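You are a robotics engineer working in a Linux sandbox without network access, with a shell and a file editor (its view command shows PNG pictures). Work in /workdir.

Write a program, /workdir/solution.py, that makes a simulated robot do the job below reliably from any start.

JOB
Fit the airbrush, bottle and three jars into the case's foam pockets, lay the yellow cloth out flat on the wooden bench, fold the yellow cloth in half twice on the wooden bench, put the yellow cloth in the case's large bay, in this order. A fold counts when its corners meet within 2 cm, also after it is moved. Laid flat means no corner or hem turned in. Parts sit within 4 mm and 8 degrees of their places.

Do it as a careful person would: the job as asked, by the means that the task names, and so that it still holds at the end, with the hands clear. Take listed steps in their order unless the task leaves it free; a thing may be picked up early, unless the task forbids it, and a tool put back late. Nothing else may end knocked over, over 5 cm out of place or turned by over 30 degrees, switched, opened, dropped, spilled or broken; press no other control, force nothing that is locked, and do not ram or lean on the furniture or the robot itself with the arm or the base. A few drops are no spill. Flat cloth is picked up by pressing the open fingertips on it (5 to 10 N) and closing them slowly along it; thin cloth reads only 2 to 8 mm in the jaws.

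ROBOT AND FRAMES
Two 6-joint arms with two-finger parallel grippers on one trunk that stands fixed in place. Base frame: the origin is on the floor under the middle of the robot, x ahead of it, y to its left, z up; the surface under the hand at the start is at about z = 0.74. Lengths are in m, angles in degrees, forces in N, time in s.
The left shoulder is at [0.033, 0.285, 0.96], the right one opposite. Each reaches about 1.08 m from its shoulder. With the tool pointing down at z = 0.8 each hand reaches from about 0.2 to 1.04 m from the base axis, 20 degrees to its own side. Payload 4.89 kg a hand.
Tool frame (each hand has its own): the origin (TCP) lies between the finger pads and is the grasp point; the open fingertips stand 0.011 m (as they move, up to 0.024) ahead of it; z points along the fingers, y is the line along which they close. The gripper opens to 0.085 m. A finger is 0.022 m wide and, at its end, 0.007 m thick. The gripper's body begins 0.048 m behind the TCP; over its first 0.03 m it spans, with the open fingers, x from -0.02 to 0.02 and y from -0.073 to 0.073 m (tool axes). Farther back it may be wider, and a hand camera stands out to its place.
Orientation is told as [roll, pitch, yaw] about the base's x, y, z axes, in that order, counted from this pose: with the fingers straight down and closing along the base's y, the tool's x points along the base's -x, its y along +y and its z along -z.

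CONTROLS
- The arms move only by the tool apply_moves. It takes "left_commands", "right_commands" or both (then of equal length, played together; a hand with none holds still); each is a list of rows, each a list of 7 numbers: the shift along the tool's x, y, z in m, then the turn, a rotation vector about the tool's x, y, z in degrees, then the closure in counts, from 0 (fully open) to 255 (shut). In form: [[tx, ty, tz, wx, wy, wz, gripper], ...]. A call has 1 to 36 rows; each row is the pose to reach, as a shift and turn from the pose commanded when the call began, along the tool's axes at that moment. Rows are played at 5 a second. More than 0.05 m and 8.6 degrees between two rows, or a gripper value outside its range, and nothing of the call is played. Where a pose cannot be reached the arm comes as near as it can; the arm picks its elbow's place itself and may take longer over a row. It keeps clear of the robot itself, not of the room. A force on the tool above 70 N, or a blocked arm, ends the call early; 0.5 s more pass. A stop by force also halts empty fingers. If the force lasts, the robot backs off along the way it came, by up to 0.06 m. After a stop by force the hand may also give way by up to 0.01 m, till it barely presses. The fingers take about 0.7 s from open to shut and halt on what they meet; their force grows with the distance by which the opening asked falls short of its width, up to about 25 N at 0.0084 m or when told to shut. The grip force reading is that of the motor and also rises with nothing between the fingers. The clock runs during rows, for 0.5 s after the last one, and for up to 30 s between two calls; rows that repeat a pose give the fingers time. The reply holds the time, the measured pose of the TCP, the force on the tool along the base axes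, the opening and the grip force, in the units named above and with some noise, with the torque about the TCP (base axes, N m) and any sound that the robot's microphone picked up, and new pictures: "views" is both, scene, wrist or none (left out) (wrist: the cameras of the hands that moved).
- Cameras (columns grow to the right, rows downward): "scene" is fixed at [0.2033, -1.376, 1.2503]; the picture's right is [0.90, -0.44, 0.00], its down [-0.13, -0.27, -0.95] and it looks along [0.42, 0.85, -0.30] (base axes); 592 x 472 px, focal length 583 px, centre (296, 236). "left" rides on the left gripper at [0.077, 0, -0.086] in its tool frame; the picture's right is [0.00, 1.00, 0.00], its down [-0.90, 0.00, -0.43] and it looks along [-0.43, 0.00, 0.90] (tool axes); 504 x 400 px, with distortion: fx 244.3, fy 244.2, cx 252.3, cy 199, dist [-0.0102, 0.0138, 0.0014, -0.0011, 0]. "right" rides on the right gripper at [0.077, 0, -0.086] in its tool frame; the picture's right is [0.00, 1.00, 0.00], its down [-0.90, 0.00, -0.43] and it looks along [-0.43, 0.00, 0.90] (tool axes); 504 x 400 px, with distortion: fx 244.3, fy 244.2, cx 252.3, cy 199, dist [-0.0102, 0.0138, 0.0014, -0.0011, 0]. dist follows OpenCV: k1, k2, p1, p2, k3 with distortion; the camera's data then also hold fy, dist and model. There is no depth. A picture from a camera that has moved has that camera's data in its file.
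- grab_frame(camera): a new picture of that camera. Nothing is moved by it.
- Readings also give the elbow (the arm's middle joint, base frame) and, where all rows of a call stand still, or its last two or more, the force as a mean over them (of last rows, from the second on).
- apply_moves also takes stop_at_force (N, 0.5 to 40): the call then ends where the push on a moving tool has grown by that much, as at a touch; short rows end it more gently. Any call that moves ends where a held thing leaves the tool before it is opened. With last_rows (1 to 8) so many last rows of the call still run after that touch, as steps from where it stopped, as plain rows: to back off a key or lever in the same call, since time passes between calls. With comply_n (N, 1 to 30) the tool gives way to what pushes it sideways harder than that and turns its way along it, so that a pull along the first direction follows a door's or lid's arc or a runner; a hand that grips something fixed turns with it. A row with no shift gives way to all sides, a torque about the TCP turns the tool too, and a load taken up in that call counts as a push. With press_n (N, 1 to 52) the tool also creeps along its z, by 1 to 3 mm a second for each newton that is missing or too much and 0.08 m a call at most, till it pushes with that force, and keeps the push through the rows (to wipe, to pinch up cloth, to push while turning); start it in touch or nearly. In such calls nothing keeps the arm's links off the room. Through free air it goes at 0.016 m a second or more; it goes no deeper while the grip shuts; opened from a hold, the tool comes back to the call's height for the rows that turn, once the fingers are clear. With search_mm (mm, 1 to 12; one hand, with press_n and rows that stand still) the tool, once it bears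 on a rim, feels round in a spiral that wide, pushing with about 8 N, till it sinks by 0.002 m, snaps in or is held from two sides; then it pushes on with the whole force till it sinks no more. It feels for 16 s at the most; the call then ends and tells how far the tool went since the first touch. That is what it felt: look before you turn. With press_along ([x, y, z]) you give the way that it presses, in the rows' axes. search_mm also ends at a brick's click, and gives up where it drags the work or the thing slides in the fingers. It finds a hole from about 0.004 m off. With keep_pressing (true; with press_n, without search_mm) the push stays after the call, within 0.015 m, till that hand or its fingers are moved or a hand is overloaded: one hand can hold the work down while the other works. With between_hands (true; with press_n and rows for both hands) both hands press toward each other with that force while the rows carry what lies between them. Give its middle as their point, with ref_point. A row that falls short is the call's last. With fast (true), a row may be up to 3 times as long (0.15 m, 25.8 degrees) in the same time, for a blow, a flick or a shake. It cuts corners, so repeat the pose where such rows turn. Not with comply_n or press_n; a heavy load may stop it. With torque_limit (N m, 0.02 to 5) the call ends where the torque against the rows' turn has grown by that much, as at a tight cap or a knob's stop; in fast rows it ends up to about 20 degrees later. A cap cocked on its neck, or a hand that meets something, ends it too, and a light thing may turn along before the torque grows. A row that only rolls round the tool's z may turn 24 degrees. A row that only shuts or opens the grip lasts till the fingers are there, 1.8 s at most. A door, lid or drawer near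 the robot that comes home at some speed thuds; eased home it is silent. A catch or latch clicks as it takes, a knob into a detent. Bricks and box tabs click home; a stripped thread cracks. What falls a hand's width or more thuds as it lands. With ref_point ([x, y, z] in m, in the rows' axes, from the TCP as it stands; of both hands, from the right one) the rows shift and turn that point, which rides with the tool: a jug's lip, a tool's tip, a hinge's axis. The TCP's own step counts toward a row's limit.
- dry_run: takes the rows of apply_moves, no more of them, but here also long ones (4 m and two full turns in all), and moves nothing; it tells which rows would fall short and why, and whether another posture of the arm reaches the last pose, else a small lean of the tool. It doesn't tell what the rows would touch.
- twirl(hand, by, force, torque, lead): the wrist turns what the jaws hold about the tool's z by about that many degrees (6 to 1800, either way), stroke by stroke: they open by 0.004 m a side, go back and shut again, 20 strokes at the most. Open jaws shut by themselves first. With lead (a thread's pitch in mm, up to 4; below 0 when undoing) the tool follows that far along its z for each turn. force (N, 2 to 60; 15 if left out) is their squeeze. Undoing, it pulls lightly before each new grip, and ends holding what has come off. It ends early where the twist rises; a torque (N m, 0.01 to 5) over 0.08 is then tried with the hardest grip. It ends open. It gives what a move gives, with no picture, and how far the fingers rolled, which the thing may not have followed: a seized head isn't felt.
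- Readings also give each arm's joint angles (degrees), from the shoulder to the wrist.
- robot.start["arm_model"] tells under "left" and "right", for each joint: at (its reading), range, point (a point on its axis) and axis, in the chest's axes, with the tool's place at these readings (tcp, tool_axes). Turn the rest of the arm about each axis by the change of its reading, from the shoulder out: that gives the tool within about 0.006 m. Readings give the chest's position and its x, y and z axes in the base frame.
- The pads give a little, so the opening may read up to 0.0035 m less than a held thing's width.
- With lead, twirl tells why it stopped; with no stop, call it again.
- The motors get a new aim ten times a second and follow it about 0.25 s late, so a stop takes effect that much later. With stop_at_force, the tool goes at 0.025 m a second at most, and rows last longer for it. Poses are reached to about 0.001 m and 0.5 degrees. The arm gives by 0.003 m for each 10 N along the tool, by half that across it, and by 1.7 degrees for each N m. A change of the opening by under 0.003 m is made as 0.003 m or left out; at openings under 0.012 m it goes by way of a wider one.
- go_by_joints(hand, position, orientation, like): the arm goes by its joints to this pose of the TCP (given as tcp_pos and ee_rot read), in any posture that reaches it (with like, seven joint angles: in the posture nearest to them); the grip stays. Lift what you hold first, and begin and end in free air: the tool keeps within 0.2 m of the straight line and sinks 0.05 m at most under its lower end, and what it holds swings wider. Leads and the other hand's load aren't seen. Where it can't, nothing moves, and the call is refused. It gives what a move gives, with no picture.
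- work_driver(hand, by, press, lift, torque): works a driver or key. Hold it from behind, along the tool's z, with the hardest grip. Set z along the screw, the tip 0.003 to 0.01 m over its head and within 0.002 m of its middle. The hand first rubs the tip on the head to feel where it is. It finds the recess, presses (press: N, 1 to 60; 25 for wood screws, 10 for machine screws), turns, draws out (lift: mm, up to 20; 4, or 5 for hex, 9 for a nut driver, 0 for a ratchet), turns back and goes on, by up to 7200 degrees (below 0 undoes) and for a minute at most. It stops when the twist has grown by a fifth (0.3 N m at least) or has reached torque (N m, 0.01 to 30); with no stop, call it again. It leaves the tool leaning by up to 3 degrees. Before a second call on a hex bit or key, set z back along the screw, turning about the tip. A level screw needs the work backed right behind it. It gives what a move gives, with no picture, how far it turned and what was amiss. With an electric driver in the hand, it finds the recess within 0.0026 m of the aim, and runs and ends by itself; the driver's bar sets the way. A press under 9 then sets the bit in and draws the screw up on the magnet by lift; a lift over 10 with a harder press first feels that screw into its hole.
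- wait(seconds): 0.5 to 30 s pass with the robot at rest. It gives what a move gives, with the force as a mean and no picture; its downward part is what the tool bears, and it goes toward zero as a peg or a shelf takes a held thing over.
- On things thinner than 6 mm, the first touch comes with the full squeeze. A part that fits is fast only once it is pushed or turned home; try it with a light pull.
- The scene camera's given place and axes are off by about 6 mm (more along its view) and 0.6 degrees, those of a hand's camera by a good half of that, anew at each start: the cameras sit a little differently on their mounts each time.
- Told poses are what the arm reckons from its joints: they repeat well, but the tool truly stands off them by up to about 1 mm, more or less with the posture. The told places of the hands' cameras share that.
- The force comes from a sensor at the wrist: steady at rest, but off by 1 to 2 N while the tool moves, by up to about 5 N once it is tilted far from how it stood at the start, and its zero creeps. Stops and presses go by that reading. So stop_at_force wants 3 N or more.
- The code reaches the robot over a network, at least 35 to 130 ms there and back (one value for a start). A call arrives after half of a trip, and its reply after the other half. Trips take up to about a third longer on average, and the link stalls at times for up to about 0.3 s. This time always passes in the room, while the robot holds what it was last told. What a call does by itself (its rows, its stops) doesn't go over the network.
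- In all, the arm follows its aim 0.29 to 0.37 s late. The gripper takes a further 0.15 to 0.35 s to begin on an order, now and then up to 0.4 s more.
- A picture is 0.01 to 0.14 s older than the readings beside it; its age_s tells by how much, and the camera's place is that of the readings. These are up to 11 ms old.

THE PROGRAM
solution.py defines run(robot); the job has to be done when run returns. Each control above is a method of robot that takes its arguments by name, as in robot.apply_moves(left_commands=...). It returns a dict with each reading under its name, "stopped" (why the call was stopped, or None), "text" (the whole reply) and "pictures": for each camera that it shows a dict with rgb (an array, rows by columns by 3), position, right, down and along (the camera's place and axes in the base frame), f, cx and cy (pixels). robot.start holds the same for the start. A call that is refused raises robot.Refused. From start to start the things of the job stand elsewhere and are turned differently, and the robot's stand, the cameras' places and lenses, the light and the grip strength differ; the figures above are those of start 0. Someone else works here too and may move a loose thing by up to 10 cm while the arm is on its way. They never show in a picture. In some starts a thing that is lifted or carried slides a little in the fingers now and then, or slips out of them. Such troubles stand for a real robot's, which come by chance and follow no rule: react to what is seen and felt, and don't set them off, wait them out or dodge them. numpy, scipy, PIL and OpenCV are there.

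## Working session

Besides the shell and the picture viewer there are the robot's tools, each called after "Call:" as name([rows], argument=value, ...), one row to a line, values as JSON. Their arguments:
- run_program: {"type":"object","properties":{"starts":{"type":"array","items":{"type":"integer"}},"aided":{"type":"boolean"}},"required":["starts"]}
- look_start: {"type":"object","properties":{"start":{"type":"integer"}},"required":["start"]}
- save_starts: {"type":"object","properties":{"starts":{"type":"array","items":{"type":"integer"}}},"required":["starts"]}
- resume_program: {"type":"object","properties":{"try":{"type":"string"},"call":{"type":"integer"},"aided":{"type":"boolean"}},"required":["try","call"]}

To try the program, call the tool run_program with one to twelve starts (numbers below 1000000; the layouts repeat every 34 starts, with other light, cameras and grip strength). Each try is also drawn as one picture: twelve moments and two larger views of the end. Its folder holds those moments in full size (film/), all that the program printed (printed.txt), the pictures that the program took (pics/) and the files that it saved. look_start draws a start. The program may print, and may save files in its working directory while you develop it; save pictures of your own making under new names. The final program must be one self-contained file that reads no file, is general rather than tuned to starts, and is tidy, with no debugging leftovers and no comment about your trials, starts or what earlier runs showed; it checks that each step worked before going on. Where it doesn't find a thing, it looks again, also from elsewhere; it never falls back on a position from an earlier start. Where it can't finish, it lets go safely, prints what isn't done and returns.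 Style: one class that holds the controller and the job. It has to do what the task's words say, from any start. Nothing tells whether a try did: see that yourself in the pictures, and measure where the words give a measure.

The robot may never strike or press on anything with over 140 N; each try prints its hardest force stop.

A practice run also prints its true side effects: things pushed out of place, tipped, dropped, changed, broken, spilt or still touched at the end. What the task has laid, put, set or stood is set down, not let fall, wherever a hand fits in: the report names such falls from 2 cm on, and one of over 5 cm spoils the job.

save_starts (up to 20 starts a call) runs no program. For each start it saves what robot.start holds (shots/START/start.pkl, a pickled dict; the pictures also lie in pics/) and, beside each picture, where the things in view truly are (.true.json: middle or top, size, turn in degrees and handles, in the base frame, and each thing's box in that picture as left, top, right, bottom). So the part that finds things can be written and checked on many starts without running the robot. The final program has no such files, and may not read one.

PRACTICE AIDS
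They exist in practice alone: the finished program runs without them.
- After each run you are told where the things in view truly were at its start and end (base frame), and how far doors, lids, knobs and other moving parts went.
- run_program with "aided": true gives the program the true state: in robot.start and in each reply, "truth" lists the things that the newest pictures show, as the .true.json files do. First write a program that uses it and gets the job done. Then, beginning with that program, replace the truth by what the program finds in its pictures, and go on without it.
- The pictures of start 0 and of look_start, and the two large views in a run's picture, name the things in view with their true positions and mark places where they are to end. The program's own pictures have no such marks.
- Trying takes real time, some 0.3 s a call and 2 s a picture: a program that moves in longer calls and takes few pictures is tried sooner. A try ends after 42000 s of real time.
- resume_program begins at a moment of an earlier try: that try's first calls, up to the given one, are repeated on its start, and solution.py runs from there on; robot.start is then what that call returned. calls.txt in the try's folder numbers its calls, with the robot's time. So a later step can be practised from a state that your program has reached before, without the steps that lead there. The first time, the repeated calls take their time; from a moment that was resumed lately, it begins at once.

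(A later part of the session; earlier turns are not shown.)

```bash
cd /workdir && cat src/80_cloth.py
```

```text
    # ------------------------------------------------------------------ laying the cloth out flat

    def bite(self, shape):
        """Takes the cloth by a lobe of it and lifts it; gives the hand."""
        inner = shape.inner[::37]
        depth = np.linalg.norm(inner[:, None] - shape.rim[::5], axis=2).min(axis=1)
        merit = np.linalg.norm(inner - shape.middle, axis=1) - 3 * np.maximum(0.028 - depth, 0) + np.minimum(self.free(inner, 0.02), 0.06)
        for point in self.bitten[-3:] + [tip.p for tip in tips(shape) if roughness(tip) < 0.012]:
            merit -= 0.08 * (np.linalg.norm(inner - point, axis=1) < 0.05)
        order = np.argsort(-merit)
        for uneven, p in [*itertools.product((0.001, 0.009), inner[order[:40:2]]), *itertools.product((0.009,), inner[order[40::2]])]:
            for hand in sorted(HANDS, key=lambda hand: abs(norm(p - self.arms[hand].base) - 0.6)):
                for grips in self.grip_choices({hand: (p, np.cross(UP, unit(p - shape.middle)))}, 0.06, uneven):
                    self.bitten.append(p)
                    if not self.pinch(grips, 0.06, 7):
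                        raise Trouble("the jaws missed the cloth")
                    self.move({hand: [self.within_arms({hand: lifted(grips[hand], 0.26)})[hand]]})
                    return hand
        raise Trouble("the cloth is out of reach")

    def open_out(self, shape):
        """Lays the crumpled cloth down as a triangle, keeps one end in hand, and spreads it by that end and a free corner."""
        self.find_diagonal(self.bite(shape))
        grips = {hand: self.pose(hand) for hand in HANDS}
        outline = rim_of([(0.02, 0.235), (0.02, -0.235), (-0.25, -0.05), (-0.25, 0.05)])
        lay = next(filter(self.can_lay, self.lays([(grips, 0), (grips, 180)], outline, 0.22, final=False)), None)
        if lay is None:
            raise Trouble("there is no room to lay the cloth down")
        self.drag(lay)
        apex = lay.end - 0.22 * toward(lay.out)
        hand = min(HANDS, key=lambda hand: abs(norm((apex - self.arms[hand].base)[:2]) - 0.6))
        self.holding = OTHER[hand]
        self.release([hand], toward(lay.out))
        held = Record(p=at_height(self.pose(self.holding)[0], 0))
        crease = unit(at_height(lay.end, 0) - held.p)
        for _ in range(3):
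            self.cloth_at = (2 * apex + self.pose(hand)[0]) / 3
            shape = self.see_cloth(0.33, looks=1)
            corners = [tip for tip in tips(shape) if 0.21 < norm(tip.p - held.p) < 0.355 and tip.angle > 55]
            twins = len(corners) > 1 and np.ptp([(tip.p - held.p) @ crease for tip in corners]) > 0.045
            corners.sort(key=(lambda tip: (tip.p - held.p) @ crease) if twins else roughness)
            if not any(self.spread({hand: tip, self.holding: held}, shape, 0.29, twins and tip is corners[0]) for tip in corners):
                break
            if not self.holding:
                return
        raise Trouble("no free corner of the cloth was to be had")

    def best_sides(self, shape, crosswise=False):
        """The sides by which to take the nearly open cloth, the best first: whole hems across from what is amiss."""
        found = sides(shape)
        amiss = lambda side: min([0.06] + [other.fault for other in found if other.inward @ side.inward < -0.7])
        rank = lambda side: side.fault - 0.15 * amiss(side) - 0.002 * side.inward @ self.led + 0.02 * crosswise * abs(side.inward @ self.led)
        return sorted(found, key=rank)

    @staticmethod
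    def shared_out(ends):
        """The ways to share two places out between the hands."""
        return [dict(zip(HANDS, pair)) for pair in sorted((ends, ends[::-1]), key=lambda pair: pair[1].p[1] - pair[0].p[1])
                if unit(pair[0].p - pair[1].p)[1] > -0.3]

    def lay_again(self, shape, fault, crosswise):
        """Spreads the nearly open cloth anew, by a side with no more than some fault; False where none is fit for that."""
        return any(self.spread(corners, shape, 0.27) for side in self.best_sides(shape, crosswise) if side.fault < fault
                   for corners in self.shared_out(side.ends))

    def tug(self, side, pulls=(0.1, 0.08, 0.06), least_gap=-0.02):
        """Slides the cloth along by one hem, so that pleats and what is tucked under roll out; False where there is no room."""
        line, hem = np.cross(UP, side.inward), (side.middle, turn(UP, heading(-side.inward)))
        on_hem = lambda tip: tip.p + 0.007 * side.inward + 0.036 * line * np.sign(line @ (side.middle - tip.p))
        square, goals = oblong(CLOTH_SIDE, CLOTH_SIDE, CLOTH_SIDE), []
        for pull, drift, swing in itertools.product(pulls, (0, 0.012, -0.012, 0.024, -0.024), (0, 4, -4, 8, -8)):
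            p, R = placed(hem, (np.array([pull, drift, 0]), turn(UP, swing)))
            gap = self.free(p + square @ R.T).min()
            if gap > least_gap:
                goals.append((min(gap, 0.012) + 0.2 * pull - 0.1 * abs(drift) - 4e-4 * abs(swing), p, R))
        choices = [grips for corners in self.shared_out(side.ends)
                   for grips in self.grip_choices({hand: (on_hem(tip), line) for hand, tip in corners.items()}, 0.04)]
        for (_, *goal), grips in itertools.product(sorted(goals, key=lambda entry: -entry[0]), choices[:2]):
            shifts = {hand: placed(goal, relative(hem, grip))[0] - grip[0] for hand, grip in grips.items()}
            ends = {hand: (p + shifts[hand], R) for hand, (p, R) in grips.items()}
            tracks = np.linspace([p for p, _ in grips.values()], [p for p, _ in ends.values()], 8)
            if self.free(tracks).min() > 0.014 and self.leeway_through([ends]) > 0.004:
                self.touch_down(grips, 0.04, 5)
                self.rub(shifts, (0.04, 0.04), 5, 8)
                self.cloth_at = at_height(placed(goal, ([-CLOTH_SIDE / 2, 0, 0], np.eye(3)))[0], self.top)
                return True
        return False

    def draw_flat(self, shape):
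        """Sets a fingertip on each of two facing hems, where the cloth is shortest, and draws them apart; False where that is of no use."""
        box, found = bounds(shape), []
        for way, offset, share in itertools.product(box.axes.T[:2], (0, 0.133, -0.133), np.linspace(0, 1, 5)):
            line = Record(way=way, aside=offset * np.cross(UP, way))
            ends = crossings(shape, box.middle + line.aside, way)
            lack = CLOTH_SIDE + 0.004 - norm(ends[0] - ends[1])
            use = lack - 0.03 * sum(abs(other.way @ way) > 0.7 and norm(other.aside - line.aside) < 0.07 for other in self.drawn)
            places, shifts = ends + np.outer([-0.006, 0.006], way), np.outer([share, share - 1], way) * (lack + 0.022)
            line.ends, line.middle = [Record(p=p, shift=shift) for p, shift in zip(places, shifts)], box.middle + shifts.mean(axis=0)
            gap = self.free(line.middle + oblong(CLOTH_SIDE / 2 + 0.01, CLOTH_SIDE + 0.02, CLOTH_SIDE) @ turn(UP, heading(way)).T).min()
            if use > 0.005 and lack < 0.1 and self.free(np.linspace(places, places + shifts, 10)).min() > 0.014:
                found.append((use - 0.08 * abs(offset) + 0.5 * min(gap, 0.01) - 0.004 * abs(share - 0.5), line))
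        for _, line in sorted(found, key=lambda entry: -entry[0]):
            for pair in self.shared_out(line.ends):
                for grips in self.grip_choices({hand: (end.p, line.way) for hand, end in pair.items()}, 0.0):
                    if self.leeway_through([{hand: (p + pair[hand].shift, R) for hand, (p, R) in grips.items()}]) > 0.004:
                        self.touch_down(grips, 0.0, 6)
                        self.rub({hand: end.shift for hand, end in pair.items()}, (0.0, 0.0), 6, 9)
                        self.cloth_at = at_height(line.middle, self.top)
                        self.drawn.append(line)
                        return True
        return False

    def spread(self, corners, shape, depth, lengthwise=False):
        """Lifts the cloth by two neighbouring corners and lays it out trailing; False where the hands have no room for that.

        A corner that shows only a strip beside another layer is pinched lengthwise: with the jaws closing along the hem."""
        line = unit(corners["left"].p - corners["right"].p)
        inward = np.cross(UP, line) * np.sign(np.cross(UP, line) @ (shape.middle - corners["left"].p))
        places = {}
        for hand in self.idle():
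            along, across = sorted((turn(UP, way) @ -corners[hand].out for way in (45, -45)), key=lambda side: side @ inward, reverse=bool(lengthwise))
            places[hand] = corners[hand].p + SIDE_IN * along + (HEM_IN + PINCH / 2) * across, across
        choices = [{**{hand: self.pose(hand) for hand in HANDS}, **grips} for grips in self.grip_choices(places, PINCH)[:2]]
        holds = [({hand: squared(pose, inward if lengthwise and hand in places else line) for hand, pose in grips.items()}, heading(-inward))
                 for grips in choices]
        lay = self.plan_spread(holds, depth)
        if lay is None or lay.gap < -0.025:
            return False
        grips = choices[[hold is lay.grips for hold, _ in holds].index(True)]
        if not self.pinch({hand: grips[hand] for hand in places}, PINCH):
            self.unpinch(list(places))
            return True
        self.holding = None
        start = {hand: way[0] for hand, way in self.drag_way(lay).items()}
        onward = ((start["left"][0] + start["right"][0] - grips["left"][0] - grips["right"][0]) / 2 + 0.14 * inward) / 2
        steps = [self.within_arms({hand: (at_height(p + shift, self.top + z), R) for hand, (p, R) in lay.grips.items()})
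                 for shift, z in ((0.08 * inward, 0.17), (onward, depth + 0.05))]
        self.through(steps, speed=0.17)
        self.carry_to(start)
        if len(places) == 1 or norm(corners["left"].p - corners["right"].p) < CLOTH_SIDE - 0.005:
            self.stretch()
        lay.hold = {hand: (unit(p) * (self.span() - 0.0005) / 2, R) for hand, (p, R) in lay.hold.items()}
        self.drag(lay)
        self.led, self.tugs, self.drawn = toward(lay.out), 0, []
        self.smooth_out(self.led)
        self.cloth_at = lay.end - 0.07 * self.led
        return True

    # ------------------------------------------------------------------ folding and stowing

    def corner_is_true(self, corner, a, b, layers):
        """Strokes a corner flat and feels its thickness: whether none of its layers is turned in and all reach to its tip."""
        plan = self.plan_feel(corner, a, b)
        if plan is None:
            return True
        glide = 0.003 + layers * LAYER
        self.come({plan.hand: (plan.whole[0] - 0.04 * (a + b) + 0.02 * UP, plan.whole[1])}, 0.0)
        whole = self.feel(plan.hand, plan.whole, 0.04 * (a + b), glide)
        ground = self.feel(plan.hand, plan.bare)
        tips = ((self.feel(plan.hand, tip, 0.006 * (a + b), glide) - ground) / LAYER for tip in plan.tips[:layers - 1])
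        return (whole - ground) / LAYER < layers + 0.75 and (layers == 1 or any(tip > layers - 0.55 for tip in tips))

    def corners_are_true(self, shape, spines):
        """Feels those corners of the outline where the cloth's own corners are to lie."""
        box = bounds(shape)
        ways = [(a * box.axes[:, 0], b * box.axes[:, 1]) for a, b in ((1, 1), (1, -1), (-1, -1), (-1, 1))]
        return all(self.corner_is_true(corner_of(shape, a, b), a, b, 2 ** len(spines))
                   for a, b in ways if all((a + b) @ spine < 0 for spine in spines))

    def fold_holds(self, shape):
        """Ways to pinch the flat cloth at both ends of a middle line, each with the heading in which to lay it then."""
        box, holds = bounds(shape), []
        for across in (*box.axes.T[:2], *-box.axes.T[:2]):
            line, half = nearest_side(box, np.cross(UP, across))
            ends = [Record(p=crossings(shape, box.middle + way * (half - FOLD_IN) * line, across).mean(axis=0)) for way in (1, -1)]
            for pair in self.shared_out(ends):
                choices = self.grip_choices({hand: (end.p, across) for hand, end in pair.items()}, PINCH)
                holds += [(grips, heading(across)) for grips in choices[:1]]
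        return holds

    def fold_once(self, shape, spines):
        """Lifts the flat cloth by its middle line and lays it down doubled.

        Like the next two steps, it gives the sides on which the cloth's folds then lie, or None where there is no room."""
        depth = (CLOTH_SIDE - PINCH) / 2
        can_turn = functools.cache(lambda finish, out, *end: self.plan_turn(
            Record(middle=end + (CLOTH_SIDE / 4 - depth) * toward(out), axes=turn(UP, out), size=CLOTH_SIDE * np.array([0.5, 1.04])), toward(out), finish))
        outline = oblong(depth + 0.025, depth + 0.077, CLOTH_SIDE + 0.04)
        lays = self.lays(self.fold_holds(shape), outline, depth, slide=0.06, sag=0.0, height=0.031, course=90, enough=0.005)
        lay = next((lay for finish, some in ((True, lays[:60]), (False, lays)) for lay in some
                    if lay.gap > 0 and can_turn(finish, lay.out, *lay.end) and self.can_lay(lay)), None)
        if lay is None:
            return None
        if not self.pinch(lay.grips, PINCH):
            self.unpinch(HANDS)
            return spines
        self.through([moved(lay.grips, 0.12 * UP), self.within_arms(moved(lay.grips, (depth + 0.03) * UP))], speed=0.12)
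        self.drag(lay)
        self.release(HANDS, toward(lay.out))
        self.missed = []
        return [toward(lay.out)]

    def can_scoop(self, edge, out):
        """Whether there is bare bench for a finger outside an edge."""
        return self.free(edge + 0.016 * out + np.outer([0.011, -0.011], np.cross(UP, out))).min() > 0.002

    def plan_turn(self, box, spine, finish):
        """The roomiest way to turn one end of the doubled cloth over onto the other, such that it can be stowed then; or None.

        The jaws open while they still lean, and draw out level over the far end, so that they don't drag the cloth along."""
        (spine, half_width), found = nearest_side(box, spine), []
        widths = [0.008, 0.016] + [0.024] * 11
        for side, hand in itertools.product((1, -1), HANDS):
            way, half = nearest_side(box, side * np.cross(UP, spine))
            radius = half - TWO_LAYERS.inset - 0.004
            for stands in self.stands({hand: box.middle + (TWO_LAYERS.inset - half) * way}, -way, TWO_LAYERS.opening):
                arc = [self.edge_poses(moved(stands, radius * (1 - np.cos(t)) * way), way, 0.011 + 0.6 * radius * np.sin(t),
                                       np.interp(t, [0, np.pi], [-TWO_LAYERS.lean, TURNING_LEAN])) for t in np.linspace(0, np.pi, 7)]
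                off = [self.edge_poses(moved(stands, (2 * radius + 0.075 * t) * way), -way, 0.011, np.interp(t, [0, 0.8], [-TURNING_LEAN, 0]), width)
                       for t, width in zip(np.clip(np.arange(-4, 9) / 8, 0, 1), widths)]
                tall = [thing for thing in self.boxes.values() if thing.top > self.top + 0.01]
                room = min(self.leeway_through(arc + off[4::4]), *(self.hand_room(hand, step[hand], widths[-1], tall) for step in off[4::2]))
                if room > 0.003 and self.can_scoop(box.middle - half * way, -way):
                    folded = Record(middle=box.middle + half / 2 * way, axes=turn(UP, heading(way)), size=np.array([half, 2 * half_width]))
                    merit = min(room, 0.02) - 0.03 * sum(way @ other > 0.7 for other in self.missed)
                    found.append((merit, Record(stands=stands, way=way, arc=arc[1:], off=off, widths=widths, folded=folded,
                                                curl=box.middle + (half - 0.008) * way + (0.047 - half_width) * spine)))
        return next((plan for _, plan in sorted(found, key=lambda entry: -entry[0]) if self.plan_stow(plan.folded, [spine, -plan.way], finish)), None)

    def fold_again(self, shape, spines):
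        """Scoops up one end of the doubled cloth, turns it over onto the other, and pats it flat."""
        plan = self.plan_turn(bounds(shape), spines[0], True) or self.plan_turn(bounds(shape), spines[0], False)
        if plan is None or len(self.missed) > 1:
            return None
        if not self.scoop(plan.stands, -plan.way, TWO_LAYERS):
            self.unscoop(plan.stands, -plan.way, TWO_LAYERS.opening - 0.004)
            self.missed.append(plan.way)
            return spines
        self.through(plan.arc, speed=0.13)
        self.play(per_hand(plan.off), {hand: [self.counts(width) for width in plan.widths] for hand in plan.stands})
        self.pat(plan.curl, plan.way, 0.025)
        self.cloth_at = at_height(plan.folded.middle, self.top)
        return spines + [-plan.way]

    def plan_draw(self, apex, out, aside, pulls):
        """Grips on the stowed cloth's doubly folded corner, and the longest shift by which they can draw it back; or None."""
        for pull, share, hand, closing in itertools.product(pulls, (0.3, 0.1), HANDS[::-1], (out, aside)):
            shift = -pull * (out + share * aside)
            for ends in self.grip_choices({hand: (apex + 0.008 * (out + aside) + shift, closing)}, 0.0):
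                if self.leeway_through([ends, moved(ends, -shift)]) > 0.003:
                    return moved(ends, -shift), shift
        return None

    def plan_stow(self, box, spines, finish):
        """The way to take the folded cloth by its hems and lay it trailing into the bay that turns it least; or None.

        With finish, there has to be room to draw it flat there and to feel its corners."""
        (way, half), (aside, half_width) = (nearest_side(box, -spine) for spine in spines)
        across, depth = (half_width - 0.047) * aside, 2 * half - FOUR_LAYERS.inset
        bay = self.case[0] + self.case[1] @ BAY_MIDDLE
        line = np.linspace(box.middle, bay, 20)
        high = max(thing.top for thing in self.boxes.values() if outside(thing, line).min() < 0.14) - self.top + depth + 0.04
        up = [(-0.3 * depth, 0.7 * depth), (-0.7 * depth, depth), (-0.7 * depth, high)]
        down = [(-depth - 0.085, high), (-depth - 0.085, depth + 0.035), (-depth - 0.05, depth + 0.005), (-depth, depth - 0.012), (0.006, 0.034)]
        found = []
        for half_turn in (0, 180):
            swing = wrap(heading(self.case[1][:, 0]) + half_turn - heading(way))
            frame = turn(UP, swing)
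            end, out, side = bay + frame @ ((BAY_SIZE[0] / 2 - STOW_OPENING - 0.018) * way + across + 0.003 * aside), frame @ way, frame @ aside
            if finish and not (self.plan_draw(end - depth * out - (2 * half_width - 0.047) * side, out, side, [0.035])
                               and self.plan_feel(end + 0.025 * out + 0.038 * side, out, side)):
                continue
            for hand in HANDS:
                for stands in self.stands({hand: box.middle + (half - FOUR_LAYERS.inset) * way + across}, way, FOUR_LAYERS.opening):
                    ends = {hand: (end, frame @ stands[hand][1])}
                    peel = [self.edge_poses(moved(stands, x * way), way, z, 0) for x, z in up]
                    lay = [{hand: on_edge(end + x * out + z * UP, ends[hand][1], out, 0)} for x, z in down]
                    room = self.leeway_through(peel + lay + [self.edge_poses(ends, out, 0.004, 0, STOW_OPENING)])
                    if room > 0.003 and self.can_scoop(box.middle + half * way + across, way):
                        found.append((abs(swing) - 2000 * min(room, 0.012), Record(stands=stands, way=way, peel=peel, lay=lay, ends=ends, out=out, side=side)))
        return min(found, key=lambda entry: entry[0], default=(0, None))[1]

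    def stow(self, shape, spines):
        """Scoops the folded cloth up, lays it into the bay, and draws it back there, so that the hems that were held lie flat."""
        if not self.check_case(self.close_up(self.case[0], self.top + 0.2)):
            self.cloth_at = None
            raise Trouble("the case isn't where it was")
        plan = self.plan_stow(bounds(shape), spines, True) or self.plan_stow(bounds(shape), spines, False)
        if plan is None or len(self.missed) > 2:
            return None
        if not self.scoop(plan.stands, plan.way, FOUR_LAYERS):
            self.unscoop(plan.stands, plan.way, STOW_OPENING)
            self.missed.append(plan.way)
            return spines
        self.through(plan.peel, speed=0.12)
        self.keep_hold(plan.stands)
        self.through(plan.lay[:2], speed=0.13, turn_speed=30)
        self.cloth_at = self.case[0] + self.case[1] @ BAY_MIDDLE
        self.through(plan.lay[2:], speed=0.1)
        self.unscoop(plan.ends, plan.out, STOW_OPENING)
        apex = corner_of(self.see_cloth(0.3), -plan.out, -plan.side)
        draw = self.plan_draw(apex, plan.out, plan.side, (0.045, 0.04, 0.035, 0.03, 0.022))
        if draw:
            self.touch_down(draw[0], 0.0, 5)
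            self.rub(dict.fromkeys(draw[0], draw[1]), (0.0, 0.0), 5, 8)
        return [-plan.out, -plan.side]

    def in_bay(self, shape):
        return bool(np.all(np.abs(((shape.rim - self.case[0]) @ self.case[1] - BAY_MIDDLE)[:, :2]) < np.array(BAY_SIZE) / 2 + 0.008))

    def flatten(self, shape, vain):
        """One step toward the cloth lying flat: draws while they help, then two tugs, else another lay; a new start after many in vain."""
        share, box = shape.area / CLOTH_SIDE ** 2, bounds(shape)
        gained, self.share = share > self.share + 0.015, share
        if not neat(shape, 0, 1) and share > 0.8 and max(box.excess, box.lack) < 0.035 and (gained or len(self.drawn) < 2) and self.draw_flat(shape):
            return
        self.tugs += 1
        hems = [side for side in self.best_sides(shape) if side.fault < 0.04]
        trailing = [side for side in hems if side.inward @ self.led > 0.8]
        if trailing and self.tugs == 1 and share > 0.7 and self.tug(trailing[0]):
            return
        if hems and self.tugs <= 2 and share > 0.9 and self.tug(hems[0]):
            return
        self.lays_made += 1
        if share < 0.58 or self.lays_made > 4 or not self.lay_again(shape, 0.1 if share > 0.66 else 0.03, crosswise=vain > 8):
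            self.lays_made = 0
            self.open_out(shape)

    def slide_clear(self, shape):
        """Slides the flat cloth off the bench's edge or a thing that it lies on; False where it lies clear, or can't be slid."""
        gap = self.free(shape.rim).min()
        if gap > -0.005 or self.tugs > 3:
            return False
        self.tugs += 1
        return any(self.tug(side, (0.025, 0.04, 0.06), least) for least in (0.0, gap + 0.007) for side in self.best_sides(shape))

    def put_cloth_away(self):
        """Takes the cloth on, step by step, from whatever state it is seen in; the longer that takes, the more is let pass."""
        spines, vain = [], 0
        for step in range(CLOTH_STEPS):
            try:
                if self.cloth_at is None:
                    self.survey()
                    if self.cloth_at is None:
                        break
                see = functools.partial(self.see_cloth, 0.3 if len(spines) == 2 else 0.41)
                shape, after = see(), None
                slack = 1 + 0.04 * max(vain - 8, 0) + 0.15 * max(step - STRICT_STEPS, 0)
                if neat(shape, len(spines), slack):
                    if not spines and self.slide_clear(shape):
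                        continue
                    if spines or self.free(shape.rim).min() > -0.014 * slack ** 2:
                        true = self.corners_are_true(shape, spines) or self.corners_are_true(see(), spines)
                        shape = see()
                        if len(spines) == 2 and self.in_bay(shape) and (true or step > STRICT_STEPS):
                            return
                        if true or step > STRICT_STEPS:
                            after = (self.fold_once, self.fold_again, self.stow)[len(spines)](shape, spines)
                spines, vain = after or [], 0 if after else vain + 1
                if after is None:
                    self.flatten(shape, vain)
            except Trouble as trouble:
                print("trying again:", trouble)
                self.put_down()
        raise Trouble("the cloth isn't folded in the bay")

    def do_cloth(self):
        self.make_room()
        try:
            self.put_cloth_away()
        finally:
            self.put_case_back()

    def check_all(self):
        """Looks whether the parts are still in their pockets, and fits in again what isn't."""
        if not self.check_pockets(range(len(PLACES))):
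            self.pack()

    def run(self):
        steps = [("finding the way round", self.calibrate), ("fitting the parts into their pockets", self.pack),
                 ("laying out, folding and stowing the cloth", self.do_cloth), ("the last check of the pockets", self.check_all)]
        try:
            while steps:
                steps[0][1]()
                steps.pop(0)
        except (Trouble, self.robot.Refused) as trouble:
            print(f"stopped, since {trouble}; not done:", ", ".join(name for name, _ in steps))
        self.put_down()
        self.travel(self.others_parked({}), brisk=True)
```

```bash
cd /workdir && cat src/00_head.py | sed -n 1,80p && cat src/70_air.py src/75_lay.py
```

```text
"""Packs an airbrush kit into its case, then spreads, folds and stows the yellow cloth."""
import functools
import itertools
from types import SimpleNamespace as Record

import cv2
import numpy as np
from scipy import ndimage, optimize
from scipy.spatial.transform import Rotation

HANDS = ("left", "right")
OTHER = {"left": "right", "right": "left"}
UP = np.array([0.0, 0.0, 1.0])
TOOL_DOWN = np.diag([-1.0, 1.0, -1.0])
FULL_OPENING = 0.0853
CAMERA_PLACE = np.array([0.077, 0.0, -0.086])
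HAND_BALLS = np.array([[0.08, 0, -0.095, 0.032], [0.05, 0, -0.125, 0.03], [0, 0.045, -0.06, 0.028],
                       [0, -0.045, -0.06, 0.028], [0, 0.035, -0.01, 0.022], [0, -0.035, -0.01, 0.022],
                       [0, 0, 0.005, 0.02]])
FINGER_REACH = 0.0238
CLEAR_HEIGHT = 0.15
# Straight pieces of the open gripper's outline as its own camera sees it: one half, tool axes, mm.
GRIPPER_EDGES = np.array([[9.1, -43.1, 9.0, 9.2, -47.8, 9.1], [-10.9, -42.4, -25.7, -10.9, -42.5, 8.4],
                          [-9.1, -42.9, 11.0, 5.4, -42.8, 11.0], [-11.0, -45.4, -27.0, -11.0, -42.3, -27.0],
                          [17.2, -21.7, -58.7, 17.1, -29.1, -50.1], [11.0, -7.2, -49.7, 10.9, -13.6, -49.6],
                          [10.9, -0.6, -51.6, 10.6, -6.0, -50.0], [7.7, -55.1, -9.7, 7.7, -55.1, -24.6],
                          [8.4, -58.4, -32.6, 7.9, -65.3, -34.6]]).reshape(-1, 2, 3) / 1000

BENCH_SIZE = (0.79, 1.19)
BOARD_SIZE = (0.2, 0.24, 0.008)
MAP_STEP, SHAPE_STEP = 0.004, 0.0015
SURVEY_STOPS, SURVEY_HEIGHT = [(0.4, 0.36, -0.16), (0.56, 0.3, -0.24), (0.72, 0.36, -0.16)], 0.33

# The case in its own axes: the origin under its middle, the large bay toward +y.
CASE_SIZE = (0.2386, 0.3426, 0.0315)
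BAY_MIDDLE, BAY_SIZE = np.array([0.0, 0.066, 0.004]), (0.232, 0.204)
FOAM_TOP, POCKET_FLOOR = 0.0245, 0.0135
ROUND_POCKETS = [(0.0838, -0.0677, 0.0199), (0.0239, -0.0657, 0.0164), (-0.0319, -0.0657, 0.0164), (-0.0877, -0.0657, 0.0164)]
AIRBRUSH_POCKET = np.array([
    (-81.7, -138), (-81.7, -121.2), (-52.7, -121.2), (-52.7, -95.8), (-33.1, -95.8), (-33.1, -121.2), (-18.6, -121.2),
    (-18.6, -111.4), (-7, -111.4), (-7, -121.2), (3.1, -121.2), (3.1, -103.7), (30.8, -103.7), (30.8, -121.2),
    (71.8, -121.2), (71.8, -138), (30.8, -138), (30.8, -155.5), (3.1, -155.5), (3.1, -138), (-3, -138), (-3, -163.5),
    (-22.9, -163.5), (-22.9, -138)]) / 1000

CASE_SHARE = 0.32
PACK_STEPS = 26

CLOTH_SIDE = 0.33
HANG_HEIGHT = 0.52
HOLDS_CLOTH = 0.0007
LAYER = 0.00108
CLOTH_STEPS, STRICT_STEPS = 56, 44
PINCH = 0.05
HEM_IN, SIDE_IN, FOLD_IN = 0.014, 0.016, 0.022
# Scooping up the edge of folded cloth: how far in the inner finger pins it, the jaws' opening, how high that finger stands
# over the outer one, the greatest lean, the push, and the least opening at which the jaws hold all layers.
TWO_LAYERS = Record(inset=0.041, opening=0.049, thick=0.002, lean=8, force=10, held=0.0039)
FOUR_LAYERS = Record(inset=0.064, opening=0.074, thick=0.0033, lean=7, force=11, held=0.0057)
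TURNING_LEAN, PAT_OPENING, STOW_OPENING = 40, 0.066, 0.058
# How far a fingertip reaches over a corner, from its two sides, in feeling for the layers there.
WHOLE_CORNER, CORNER_TIPS = (0.024, 0.024), [(0.015, 0.015), (0.02, 0.01), (0.01, 0.02)]
MOST_SHIFT, ROOM_WANTED = 0.038, 0.035


class Trouble(Exception):
    """A step that can't be done."""


def unit(v):
    v = np.asarray(v, float)
    return v / max(np.linalg.norm(v), 1e-12)


def norm(v):
    return float(np.linalg.norm(v))


def wrap(degrees):
    return (degrees + 180.0) % 360.0 - 180.0

    # ------------------------------------------------------------------ the cloth in the air

    def side_poses(self, hand, point, pitches):
        """Headings and axes in which a hand may come at a hanging point, the easiest first."""
        ahead = heading(point - self.arms[hand].base)
        for swing, pitch in itertools.product((0, 15, -15, 30, -30, 45, 60), pitches):
            course = ahead - self.side(hand) * swing
            yield toward(course), tool(0, pitch, course)

    def side_room(self, hand, p, R, margin=4.0):
        """The same as room, for a hand that points sideways, whose wrist also has to keep off the robot's body."""
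        arm = self.arms[hand]
        return min(self.room(hand, p, R, margin), norm((p - arm.hand * R[:, 2] - arm.base)[:2]) - 0.255)

    def station(self, holder):
        """A place high over free bench to hang the cloth, and a pose from which the other hand sees it there."""
        hand = OTHER[holder]
        grid = self.bench_grid(0.02)
        grid = grid[self.within_reach(holder, grid, 0.36, 0.69) & self.within_reach(hand, grid, 0.55, 0.9)]
        merit = (np.minimum(self.free(grid, 0.02), 0.14) + np.minimum(self.free(grid, 0.05, edge=False), 0.17)
                 - 0.15 * np.abs(grid[:, 1] + 0.1 * self.side(hand)) - 0.05 * self.within_reach(hand, grid, 0.0, 0.64))
        for spot in grid[np.argsort(-merit)]:
            place = spot + HANG_HEIGHT * UP
            if self.room(holder, place, tool(yaw=-90 * self.side(holder)), margin=3.0) < 0:
                continue
            for course, R in self.side_poses(hand, place, (-62, -52)):
                p = spot + 0.22 * UP - 0.29 * course - R @ CAMERA_PLACE
                if self.room(hand, p, R) > 0.02:
                    return place, (p, R)
        raise Trouble("there is no room to hang the cloth up")

    def keep_hold(self, hands):
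        if not all(self.opening(hand) > HOLDS_CLOTH for hand in hands):
            raise Trouble("the cloth has slipped out of the jaws")

    def find_tip(self, holder):
        """Hangs the cloth up and spins it before the other hand's camera; gives its lowest corner in the holder's axes."""
        hand = OTHER[holder]
        place, viewpoint = self.station(holder)
        spins = [tool(yaw=heading(place - self.arms[holder].base) - self.side(holder) * spin) for spin in (145, 100, 55, 10)]
        p, R = self.pose(hand)
        self.closure[hand] = 0
        ways = [{holder: [self.pose(holder), (place, spins[0])], hand: [(p + [0, 0.05 * self.side(hand), 0], R), *via, viewpoint]}
                for via in ([], [(viewpoint[0], upright(viewpoint[1]))])]
        self.move(max(ways, key=lambda way: self.leeway(self.plan(way, 0.22)) > 0), turn_speed=42)
        self.cloth_at = at_height(place, self.top)
        for drop in (0.0, 0.11, 0.2):
            self.go(holder, place - drop * UP, spins[0])
            self.rest(1.0)
            self.keep_hold([holder])
            views = [in_tool_axes(self.look(hand), self.pose(holder))]
            if (yellow(views[0]) & views[0].seen).sum() > 4500:
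                break
        for R in spins[1:]:
            self.go(holder, place - drop * UP, R, turn_speed=42)
            self.keep_hold([holder])
            views.append(in_tool_axes(self.look(hand), self.pose(holder)))
        tip = hanging_tip(views, 0.022)
        if tip is None or not 0.12 < tip.length < 0.5:
            raise Trouble("the hanging cloth isn't to be seen")
        return tip

    def take_tip(self, holder, tip):
        """The free hand comes at the hanging corner edge-on and takes it by its faces; False where it misses."""
        hand, p = OTHER[holder], self.pose(holder)[0]
        best = None
        for order, (course, axes) in enumerate(self.side_poses(hand, p, (-70, -60))):
            for way, height, away in itertools.product((tip.along, -tip.along), (0.14, 0.11, 0.17, 0.22), (0.0, 0.06, 0.12)):
                yaw = heading(course) - heading(TOOL_DOWN @ way)
                place, spun = at_height(p + away * unit(p - self.arms[hand].base), self.top + height + tip.grip[2]), tool(yaw=yaw)
                target = place + spun @ tip.grip
                before = target - 0.095 * course
                gap = min(self.room(holder, place, spun, margin=2.0), self.room(hand, target, axes), self.side_room(hand, before, axes, margin=6.0))
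                merit = (min(gap, 0.02) - 2e-4 * order - 5e-5 * abs(wrap(yaw + 90 * self.side(holder))) - 0.1 * max(way @ tip.grip, 0)
                         - 0.03 * away)
                if best is None or merit > best[0]:
                    best = (merit, place, spun, target, before, axes)
        _, place, spun, target, before, axes = best
        self.move({holder: [(place, spun)], hand: [(before, axes)]}, turn_speed=40)
        self.rest(1.0)
        self.go(hand, target, axes, speed=0.12)
        self.jaws([hand], 0.0, rows=2)
        if self.opening(hand) > HOLDS_CLOTH:
            return True
        self.jaws([hand], FULL_OPENING)
        self.go(hand, before)
        return False

    def level_hands(self, low, goals):
        """Swings the hand that holds the lower end up round the other one, till both are at their goals."""
        high = OTHER[low]
        start = {hand: self.pose(hand) for hand in HANDS}
        first, last = start[low][0] - start[high][0], goals[low][0] - goals[high][0]
        ways = {hand: self.between(hand, start[hand], goals[hand])[0] for hand in HANDS}
        targets = {hand: [] for hand in HANDS}
        for t in (0.25, 0.5, 0.75, 1.0):
            p, R = ways[high](t)
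            line = unit(unit(first) * np.cos(t * np.pi / 2) + unit(last) * np.sin(t * np.pi / 2))
            targets[high].append((p, R))
            targets[low].append((p + line * (norm(first) + t * (norm(last) - norm(first)) - 0.02 * np.sin(t * np.pi)),
                                 ways[low](t)[1]))
        return self.move(targets, speed=0.2, turn_speed=42)

    def abreast(self, middle, span):
        """Both hands side by side and pointing down, their cameras outward."""
        return {hand: (middle + [0, self.side(hand) * span / 2, 0], tool(yaw=-90 * self.side(hand))) for hand in HANDS}

    def span(self):
        return norm(self.pose("left")[0] - self.pose("right")[0])

    def stretch(self):
        """Draws the cloth taut between the hands, gently."""
        way = unit(self.pose("left")[0] - self.pose("right")[0])
        pull = float(np.clip(3 - self.force("left") @ way, 1, 6.5))
        for rows in (9, 8, 8, 8):
            self.keep_hold(HANDS)
            (p, R), span = self.pose("left"), self.span()
            self.play({"left": [(p, R)] * rows}, press_n=pull, press_along=[float(v) for v in R.T @ way])
            if self.span() < span + 0.012:
                break
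        self.keep_hold(HANDS)

    def find_diagonal(self, holder):
        """Passes the hanging cloth from hand to hand, by its lowest corner, till the hands hold two opposite corners."""
        by_corner = False
        for _ in range(7):
            tip = self.find_tip(holder)
            if self.take_tip(holder, tip):
                self.level_hands(OTHER[holder], self.abreast(self.cloth_at + 0.38 * UP, max(self.span() - 0.025, 0.17)))
                if by_corner and tip.length > 0.38 and min(map(self.opening, HANDS)) > HOLDS_CLOTH:
                    return self.stretch()
                if self.opening(OTHER[holder]) > HOLDS_CLOTH:
                    self.jaws([holder], FULL_OPENING, rows=2)
                    holder, by_corner = OTHER[holder], True
        raise Trouble("the cloth's corners weren't found")

    # ------------------------------------------------------------------ pinching and laying

    def footing(self, place, R, opening):
        """The pose in which jaws that come down at a place meet something, and how far a fingertip is off the ground then."""
        swept = [(x, y, finger_reach(opening)) for x in (-0.011, 0, 0.011) for y in np.linspace(-opening / 2, opening / 2, 11)]
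        points = at_height(place, 0) + np.vstack([finger_points(opening), swept]) @ R.T
        boxes = [box for name, box in self.boxes.items() if name not in ("case", "shirt")] + case_boxes(self.case)
        z = max(self.top - points[:, 2].min(), *((box.top - points[:, 2])[outside(box, points) < 0.003].max(initial=0) for box in boxes))
        fingertips = place + np.outer([1, -1], R[:, 1]) * (opening + 0.007) / 2
        return (at_height(place, z), R), z - finger_reach(opening) - self.ground(fingertips).min()

    def grip_choices(self, places, opening, uneven=0.001):
        """Poses for hands that close along given directions at given places, the roomiest first."""
        found = []
        for flips in itertools.product((-90, 90), repeat=len(places)):
            feet = {hand: self.footing(p, tool(yaw=heading(closing) + flip), opening) for (hand, (p, closing)), flip in zip(places.items(), flips)}
            if all(off < uneven for _, off in feet.values()):
                grips = {hand: pose for hand, (pose, _) in feet.items()}
                between = self.apart(self.others_parked(grips))
                if min(between, *(self.room(hand, *lifted(grips[hand], z), margin=2.0) for hand in grips for z in (0, 0.13))) > 0.004:
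                    roll = sum(max(abs(self.posture(hand, *grips[hand]).joints[5]) - 100, 0) for hand in grips)
                    found.append((min(between, 0.1) - 0.001 * roll, grips))
        return [grips for _, grips in sorted(found, key=lambda entry: -entry[0])]

    def stands(self, places, out, opening):
        """Ways for the hands to stand with one pad at each place and the other farther out; each as places and upright axes."""
        return [{hand: (places[hand], R) for hand, (_, R) in grips.items()}
                for grips in self.grip_choices({hand: (p + opening / 2 * out, out) for hand, p in places.items()}, opening)]

    def edge_poses(self, stands, out, height, lean, opening=0.0):
        """The poses of hands that lean toward out, their inner pads' ends so high over their stands."""
        return {hand: on_edge(at_height(p, self.ground(p) + height), R, out, lean, opening) for hand, (p, R) in stands.items()}

    def press(self, hands, force):
        self.play_pressing({hand: [self.pose(hand)] * 6 for hand in hands}, force)

    def touch_down(self, grips, opening, force):
        """Sets open fingertips on the cloth."""
        self.come({hand: lifted(pose, 0.025) for hand, pose in grips.items()}, opening)
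        self.move({hand: [lifted(pose, 0.006)] for hand, pose in grips.items()}, speed=0.025, stop_at_force=6)
        self.press(grips, force)

    def rub(self, shifts, openings, force, rows):
        """Takes the jaws from one opening to another and each hand along by its shift, with the fingertips pressed down all the while."""
        shares = np.clip(np.arange(rows + 2) / rows, 0, 1)
        widths = np.interp(shares, [0, 1], openings)
        ways = [(t, finger_reach(openings[0]) - finger_reach(width)) for t, width in zip(shares, widths)]
        rows = {hand: [backed((self.pose(hand)[0] + t * shift, self.pose(hand)[1]), -sink) for t, sink in ways[:1] + ways[:-1]]
                for hand, shift in shifts.items()}
        self.play_pressing(rows, force, {hand: [self.counts(width) for width in widths] for hand in shifts})

    def pinch(self, grips, opening, force=8):
        """Pinches the lying cloth and lifts it a little; False where a hand has got none."""
        self.touch_down(grips, opening, force)
        self.rub(dict.fromkeys(grips, 0.0), (opening, 0.0), force, 10)
        self.shift(list(grips), 0.025 * UP, speed=0.06)
        return all(HOLDS_CLOTH < self.opening(hand) < 0.014 for hand in grips)

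    def scoop(self, stands, out, layers):
        """One finger pins the folded cloth while the other comes in along the bench under its edge; False where layers are left behind."""
        widths = np.interp(np.arange(12), [0, 10], [layers.opening, 0])
        leans = np.minimum(np.degrees(np.arcsin(layers.thick / (widths + 0.007))), layers.lean)
        steps = [self.edge_poses(stands, out, layers.thick, lean, width) for lean, width in zip(leans, widths)]
        self.touch_down(steps[0], layers.opening, layers.force)
        rows = {hand: [(step[hand][0] + self.pose(hand)[0] - steps[0][hand][0], step[hand][1]) for step in steps[:1] + steps[:-1]] for hand in stands}
        self.play_pressing(rows, layers.force, {hand: [self.counts(width) for width in widths] for hand in stands})
        self.shift(list(stands), 0.02 * UP, speed=0.06)
        return all(layers.held < self.opening(hand) < 0.016 for hand in stands)

    def unscoop(self, stands, out, wide):
        """Sets scooped cloth down; the inner finger pins it while the other draws out from under its edge."""
        self.through([self.edge_poses(stands, out, 0.008, 0)], speed=0.05)
        self.press(stands, 4)
        self.rub(dict.fromkeys(stands, wide / 2 * out), (0.0, wide), 4, 6)
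        self.rise(stands)

    def pat(self, place, out, slide):
        """Presses the curled edge of folded cloth flat, with open jaws that slide toward out as they come down on it."""
        hands = sorted(HANDS, key=lambda hand: norm(self.pose(hand)[0] - place))
        for grips in [grips for hand in hands for grips in self.grip_choices({hand: (place, np.cross(UP, out))}, PAT_OPENING, 0.009)][:1]:
            self.come(moved(grips, 0.035 * UP - slide * out), PAT_OPENING)
            self.through([moved(grips, 0.025 * UP - slide * out), moved(grips, 0.007 * UP)], speed=0.04)
            self.press(grips, 6)
            self.rise(grips)

    def feel(self, hand, foot, slide=0.0, glide=0.004):
        """Brings shut fingers down on a place, sliding there so high over the ground, and presses; gives the height at which they rest."""
        p, R = foot
        way = [at_height(self.pose(hand)[0], p[2] + 0.02), p - slide + 0.02 * UP, p - 0.7 * slide + glide * UP, p + glide * UP]
        self.move({hand: [(point, R) for point in way]}, speed=0.08)
        self.press([hand], 4)
        return self.pose(hand)[0][2]

    def plan_feel(self, corner, a, b):
        """A hand and its poses for feeling a corner: on bare ground beside it, on all of it, and on its tip; or None."""
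        for hand, (u, v) in itertools.product(sorted(HANDS, key=lambda hand: abs(norm(corner - self.arms[hand].base) - 0.6)), ((a, b), (b, a))):
            place = lambda over: corner + (0.007 - over[0]) * u + (0.011 - over[1]) * v
            for grips in self.grip_choices({hand: (place(WHOLE_CORNER), u)}, 0.0):
                p, R = grips[hand]
                poses = lambda overs: [(at_height(place(over), p[2]), R) for over in overs if place(over)[0] > self.bench.near
                                       and self.footing(place(over), R, 0.0)[0][0][2] < p[2] + 0.001
                                       and self.leeway_through([{hand: (at_height(place(over), p[2]), R)}]) > 0]
                bare, tips = poses([(-0.009, 0.03), (0.03, -0.009), (-0.009, 0.09), (0.09, -0.009)]), poses(CORNER_TIPS)
                if bare and tips and poses([(0.06, 0.06)]):
                    return Record(hand=hand, bare=bare[0], whole=(p, R), tips=tips)
        return None

    def land(self, hands, back=0.0):
        """Lowers shut fingers onto the cloth that they hold, moving back over the last of the way."""
        ways = {}
        for hand in hands:
            p, R = self.pose(hand)
            z = self.ground(p, 0.012) + FINGER_REACH + 0.005
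            ways[hand] = [(at_height(p, min(p[2], z + 0.026)), R), (at_height(p + back, z), R)]
        self.move(ways, speed=0.05)

    def unpinch(self, hands):
        """Undoes a pinch that went wrong."""
        self.land(hands)
        self.press(hands, 5)
        self.rub(dict.fromkeys(hands, 0.0), (0.0, PINCH), 5, 4)
        self.rise(hands)

    def smooth_out(self, out):
        """Sets the held hem down so that it isn't turned in, draws out the slack behind it, and strokes it flat."""
        self.land(HANDS, -0.025 * out)
        self.shift(HANDS, 0.055 * out, speed=0.08)
        self.press(HANDS, 5)
        self.press(HANDS, 13)
        self.rub(dict.fromkeys(HANDS, 0.031 * out), (0.0, 0.062), 13, 9)
        self.rise(HANDS)

    def release(self, hands, out):
        """Lets the laid cloth go, the hands moving toward out so that the fingers behind don't rub over it."""
        share, opening = np.linspace(0, 1, 5)[[1, 2, 3, 4, 4]], 0.044
        self.play({hand: [(self.pose(hand)[0] + t * opening / 2 * out, self.pose(hand)[1]) for t in share] for hand in hands},
                  {hand: [self.counts(min(1.5 * t, 1) * opening) for t in share] for hand in hands})
        self.rise(hands)

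    def leeway_through(self, steps):
        """The least clearance through steps that end on the bench and through rising from there, with an idle hand parked."""
        return self.leeway(per_hand([self.others_parked(step) for step in [*steps, moved(steps[-1], 0.13 * UP)]]))

    @staticmethod
    def in_frame(poses, facing):
        """Poses as seen from their middle, looking in a direction."""
        frame, middle = turn(UP, facing), np.mean([p for p, _ in poses.values()], axis=0)
        return {hand: (frame.T @ (p - middle) * [1, 1, 0], frame.T @ R) for hand, (p, R) in poses.items()}

    def drag_way(self, lay):
        """Waypoints that lay down cloth hanging so deep under the fingers, trailing as they move out to their end."""
        frame, depth, touch = turn(UP, lay.out), lay.depth, lay.depth + lay.sag + FINGER_REACH
        steps = [(-depth - lay.slide, touch + 0.03, lay.lean), (-depth - lay.slide + 0.005, touch + 0.012, lay.lean),
                 (-depth, touch - 0.02, lay.lean), (-0.02, lay.height + 0.008, 0), (0.0, lay.height, 0)]
        return {hand: [(at_height(lay.end + frame @ (p + [x, 0, 0]), self.ground(lay.end + frame @ p, 0.015) + z),
                        frame @ turn([0, 1, 0], lean) @ R) for x, z, lean in steps] for hand, (p, R) in lay.hold.items()}

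    def lays(self, holds, outline, depth, final=True, slide=0.07, sag=0.022, height=0.032, course=0, enough=0.04):
        """Ways to lay the cloth down, the best first: those that have enough room round it, near the robot's middle and on course.

        Each way to hold it gives the hands' poses and the heading in which it may be dragged from them. The outline is
        seen from the hands' middle, looking that way. Unless the lay is final, the cloth may lie on the board."""
        grid, found = self.bench_grid(0.0125), []
        off_all, off_tall, off_tall_on_way = self.free_map(), self.free_map(0.02), self.free_map(0.02, edge=False)
        for (grips, facing), out in itertools.product(holds, range(-180, 180, 10)):
            hold, frame, ends = self.in_frame(grips, facing), turn(UP, out), grid
            if abs(wrap(out - facing)) > 125 or (len(hold) == 2 and unit(frame @ hold["left"][0])[1] < -0.01):
                continue
            for hand, (p, _) in hold.items():
                ends = ends[self.within_reach(hand, ends + frame @ (p + [0.07, 0, 0]), 0.31, 0.9)
                            & self.within_reach(hand, ends + frame @ (p - [depth + slide, 0, 0]), 0.3, 0.92)]
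            lying = ends[:, None] + outline @ frame.T
            clear = off_all(lying).min(axis=1)
            touching = lying - (depth + slide + 0.02 + outline[:, 0].min()) * toward(out)
            gap = np.minimum(clear if final else off_tall(lying).min(axis=1), off_tall_on_way(touching).min(axis=1) + 0.03)
            merit = (np.minimum(gap, enough) + 0.1 * np.minimum(clear, 2 * enough) - 0.008 * abs(np.sin(np.radians(out - course)))
                     - 4e-5 * abs(wrap(out - facing)) - 0.03 * np.linalg.norm(lying.mean(axis=1)[:, :2] - [0.58, 0], axis=1))
            found += [(merit[k] - 1e-4 * lean, Record(grips=grips, hold=hold, end=ends[k], out=out, swing=wrap(out - facing), gap=gap[k], depth=depth,
                                                      slide=slide, sag=sag, height=height, lean=lean))
                      for k in np.argsort(-merit)[:15:3] for lean in (0, 22)]
        return [lay for _, lay in sorted(found, key=lambda entry: -entry[0])[:400]]

    def can_lay(self, lay):
        rows = {hand: [lifted(lay.grips[hand], 0.03), *points, lifted((points[-1][0] + 0.07 * toward(lay.out), points[-1][1]), 0.12)]
                for hand, points in self.drag_way(lay).items()}
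        return self.leeway({hand: rows.get(hand, [self.park(hand)] * 7) for hand in HANDS}) > 0.006

    def plan_spread(self, holds, depth):
        """Where to lay the cloth out by two corners, with room to stroke its hem forward and to tug it back."""
        return next(filter(self.can_lay, self.lays(holds, oblong(depth - 0.02, CLOTH_SIDE + 0.05, CLOTH_SIDE), depth, height=0.07)), None)

    def carry_to(self, goals):
        """Carries the cloth to where the hands are at their goals, turning two hands as one."""
        if len(goals) == 1:
            return self.move({hand: [goal] for hand, goal in goals.items()}, speed=0.13, turn_speed=30)
        start = {hand: self.pose(hand) for hand in HANDS}
        middles = [(poses["left"][0] + poses["right"][0]) / 2 for poses in (start, goals)]
        lines = [poses["left"][0] - poses["right"][0] for poses in (start, goals)]
        swing = wrap(heading(lines[1]) - heading(lines[0]))
        ways = {hand: Rotation.from_matrix(start[hand][1].T @ turn(UP, -swing) @ goals[hand][1]).as_rotvec() for hand in HANDS}
        targets = {hand: [] for hand in HANDS}
        for t in np.linspace(0, 1, 2 + int(abs(swing) / 15))[1:]:
            line = toward(heading(lines[0]) + t * swing) * (norm(lines[0]) + t * (norm(lines[1]) - norm(lines[0])))
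            for hand in HANDS:
                targets[hand].append((middles[0] + t * (middles[1] - middles[0]) + self.side(hand) * line / 2,
                                      turn(UP, t * swing) @ start[hand][1] @ Rotation.from_rotvec(t * ways[hand]).as_matrix()))
        return self.move(targets, speed=0.16, turn_speed=34)

    def drag(self, lay):
        """Lays the hanging cloth down."""
        points = self.drag_way(lay)
        self.carry_to({hand: way[0] for hand, way in points.items()})
        self.cloth_at = lay.end - lay.depth / 2 * toward(lay.out)
        self.keep_hold(points)
        self.move({hand: way[1:] for hand, way in points.items()}, speed=0.11)
        self.keep_hold(points)
```

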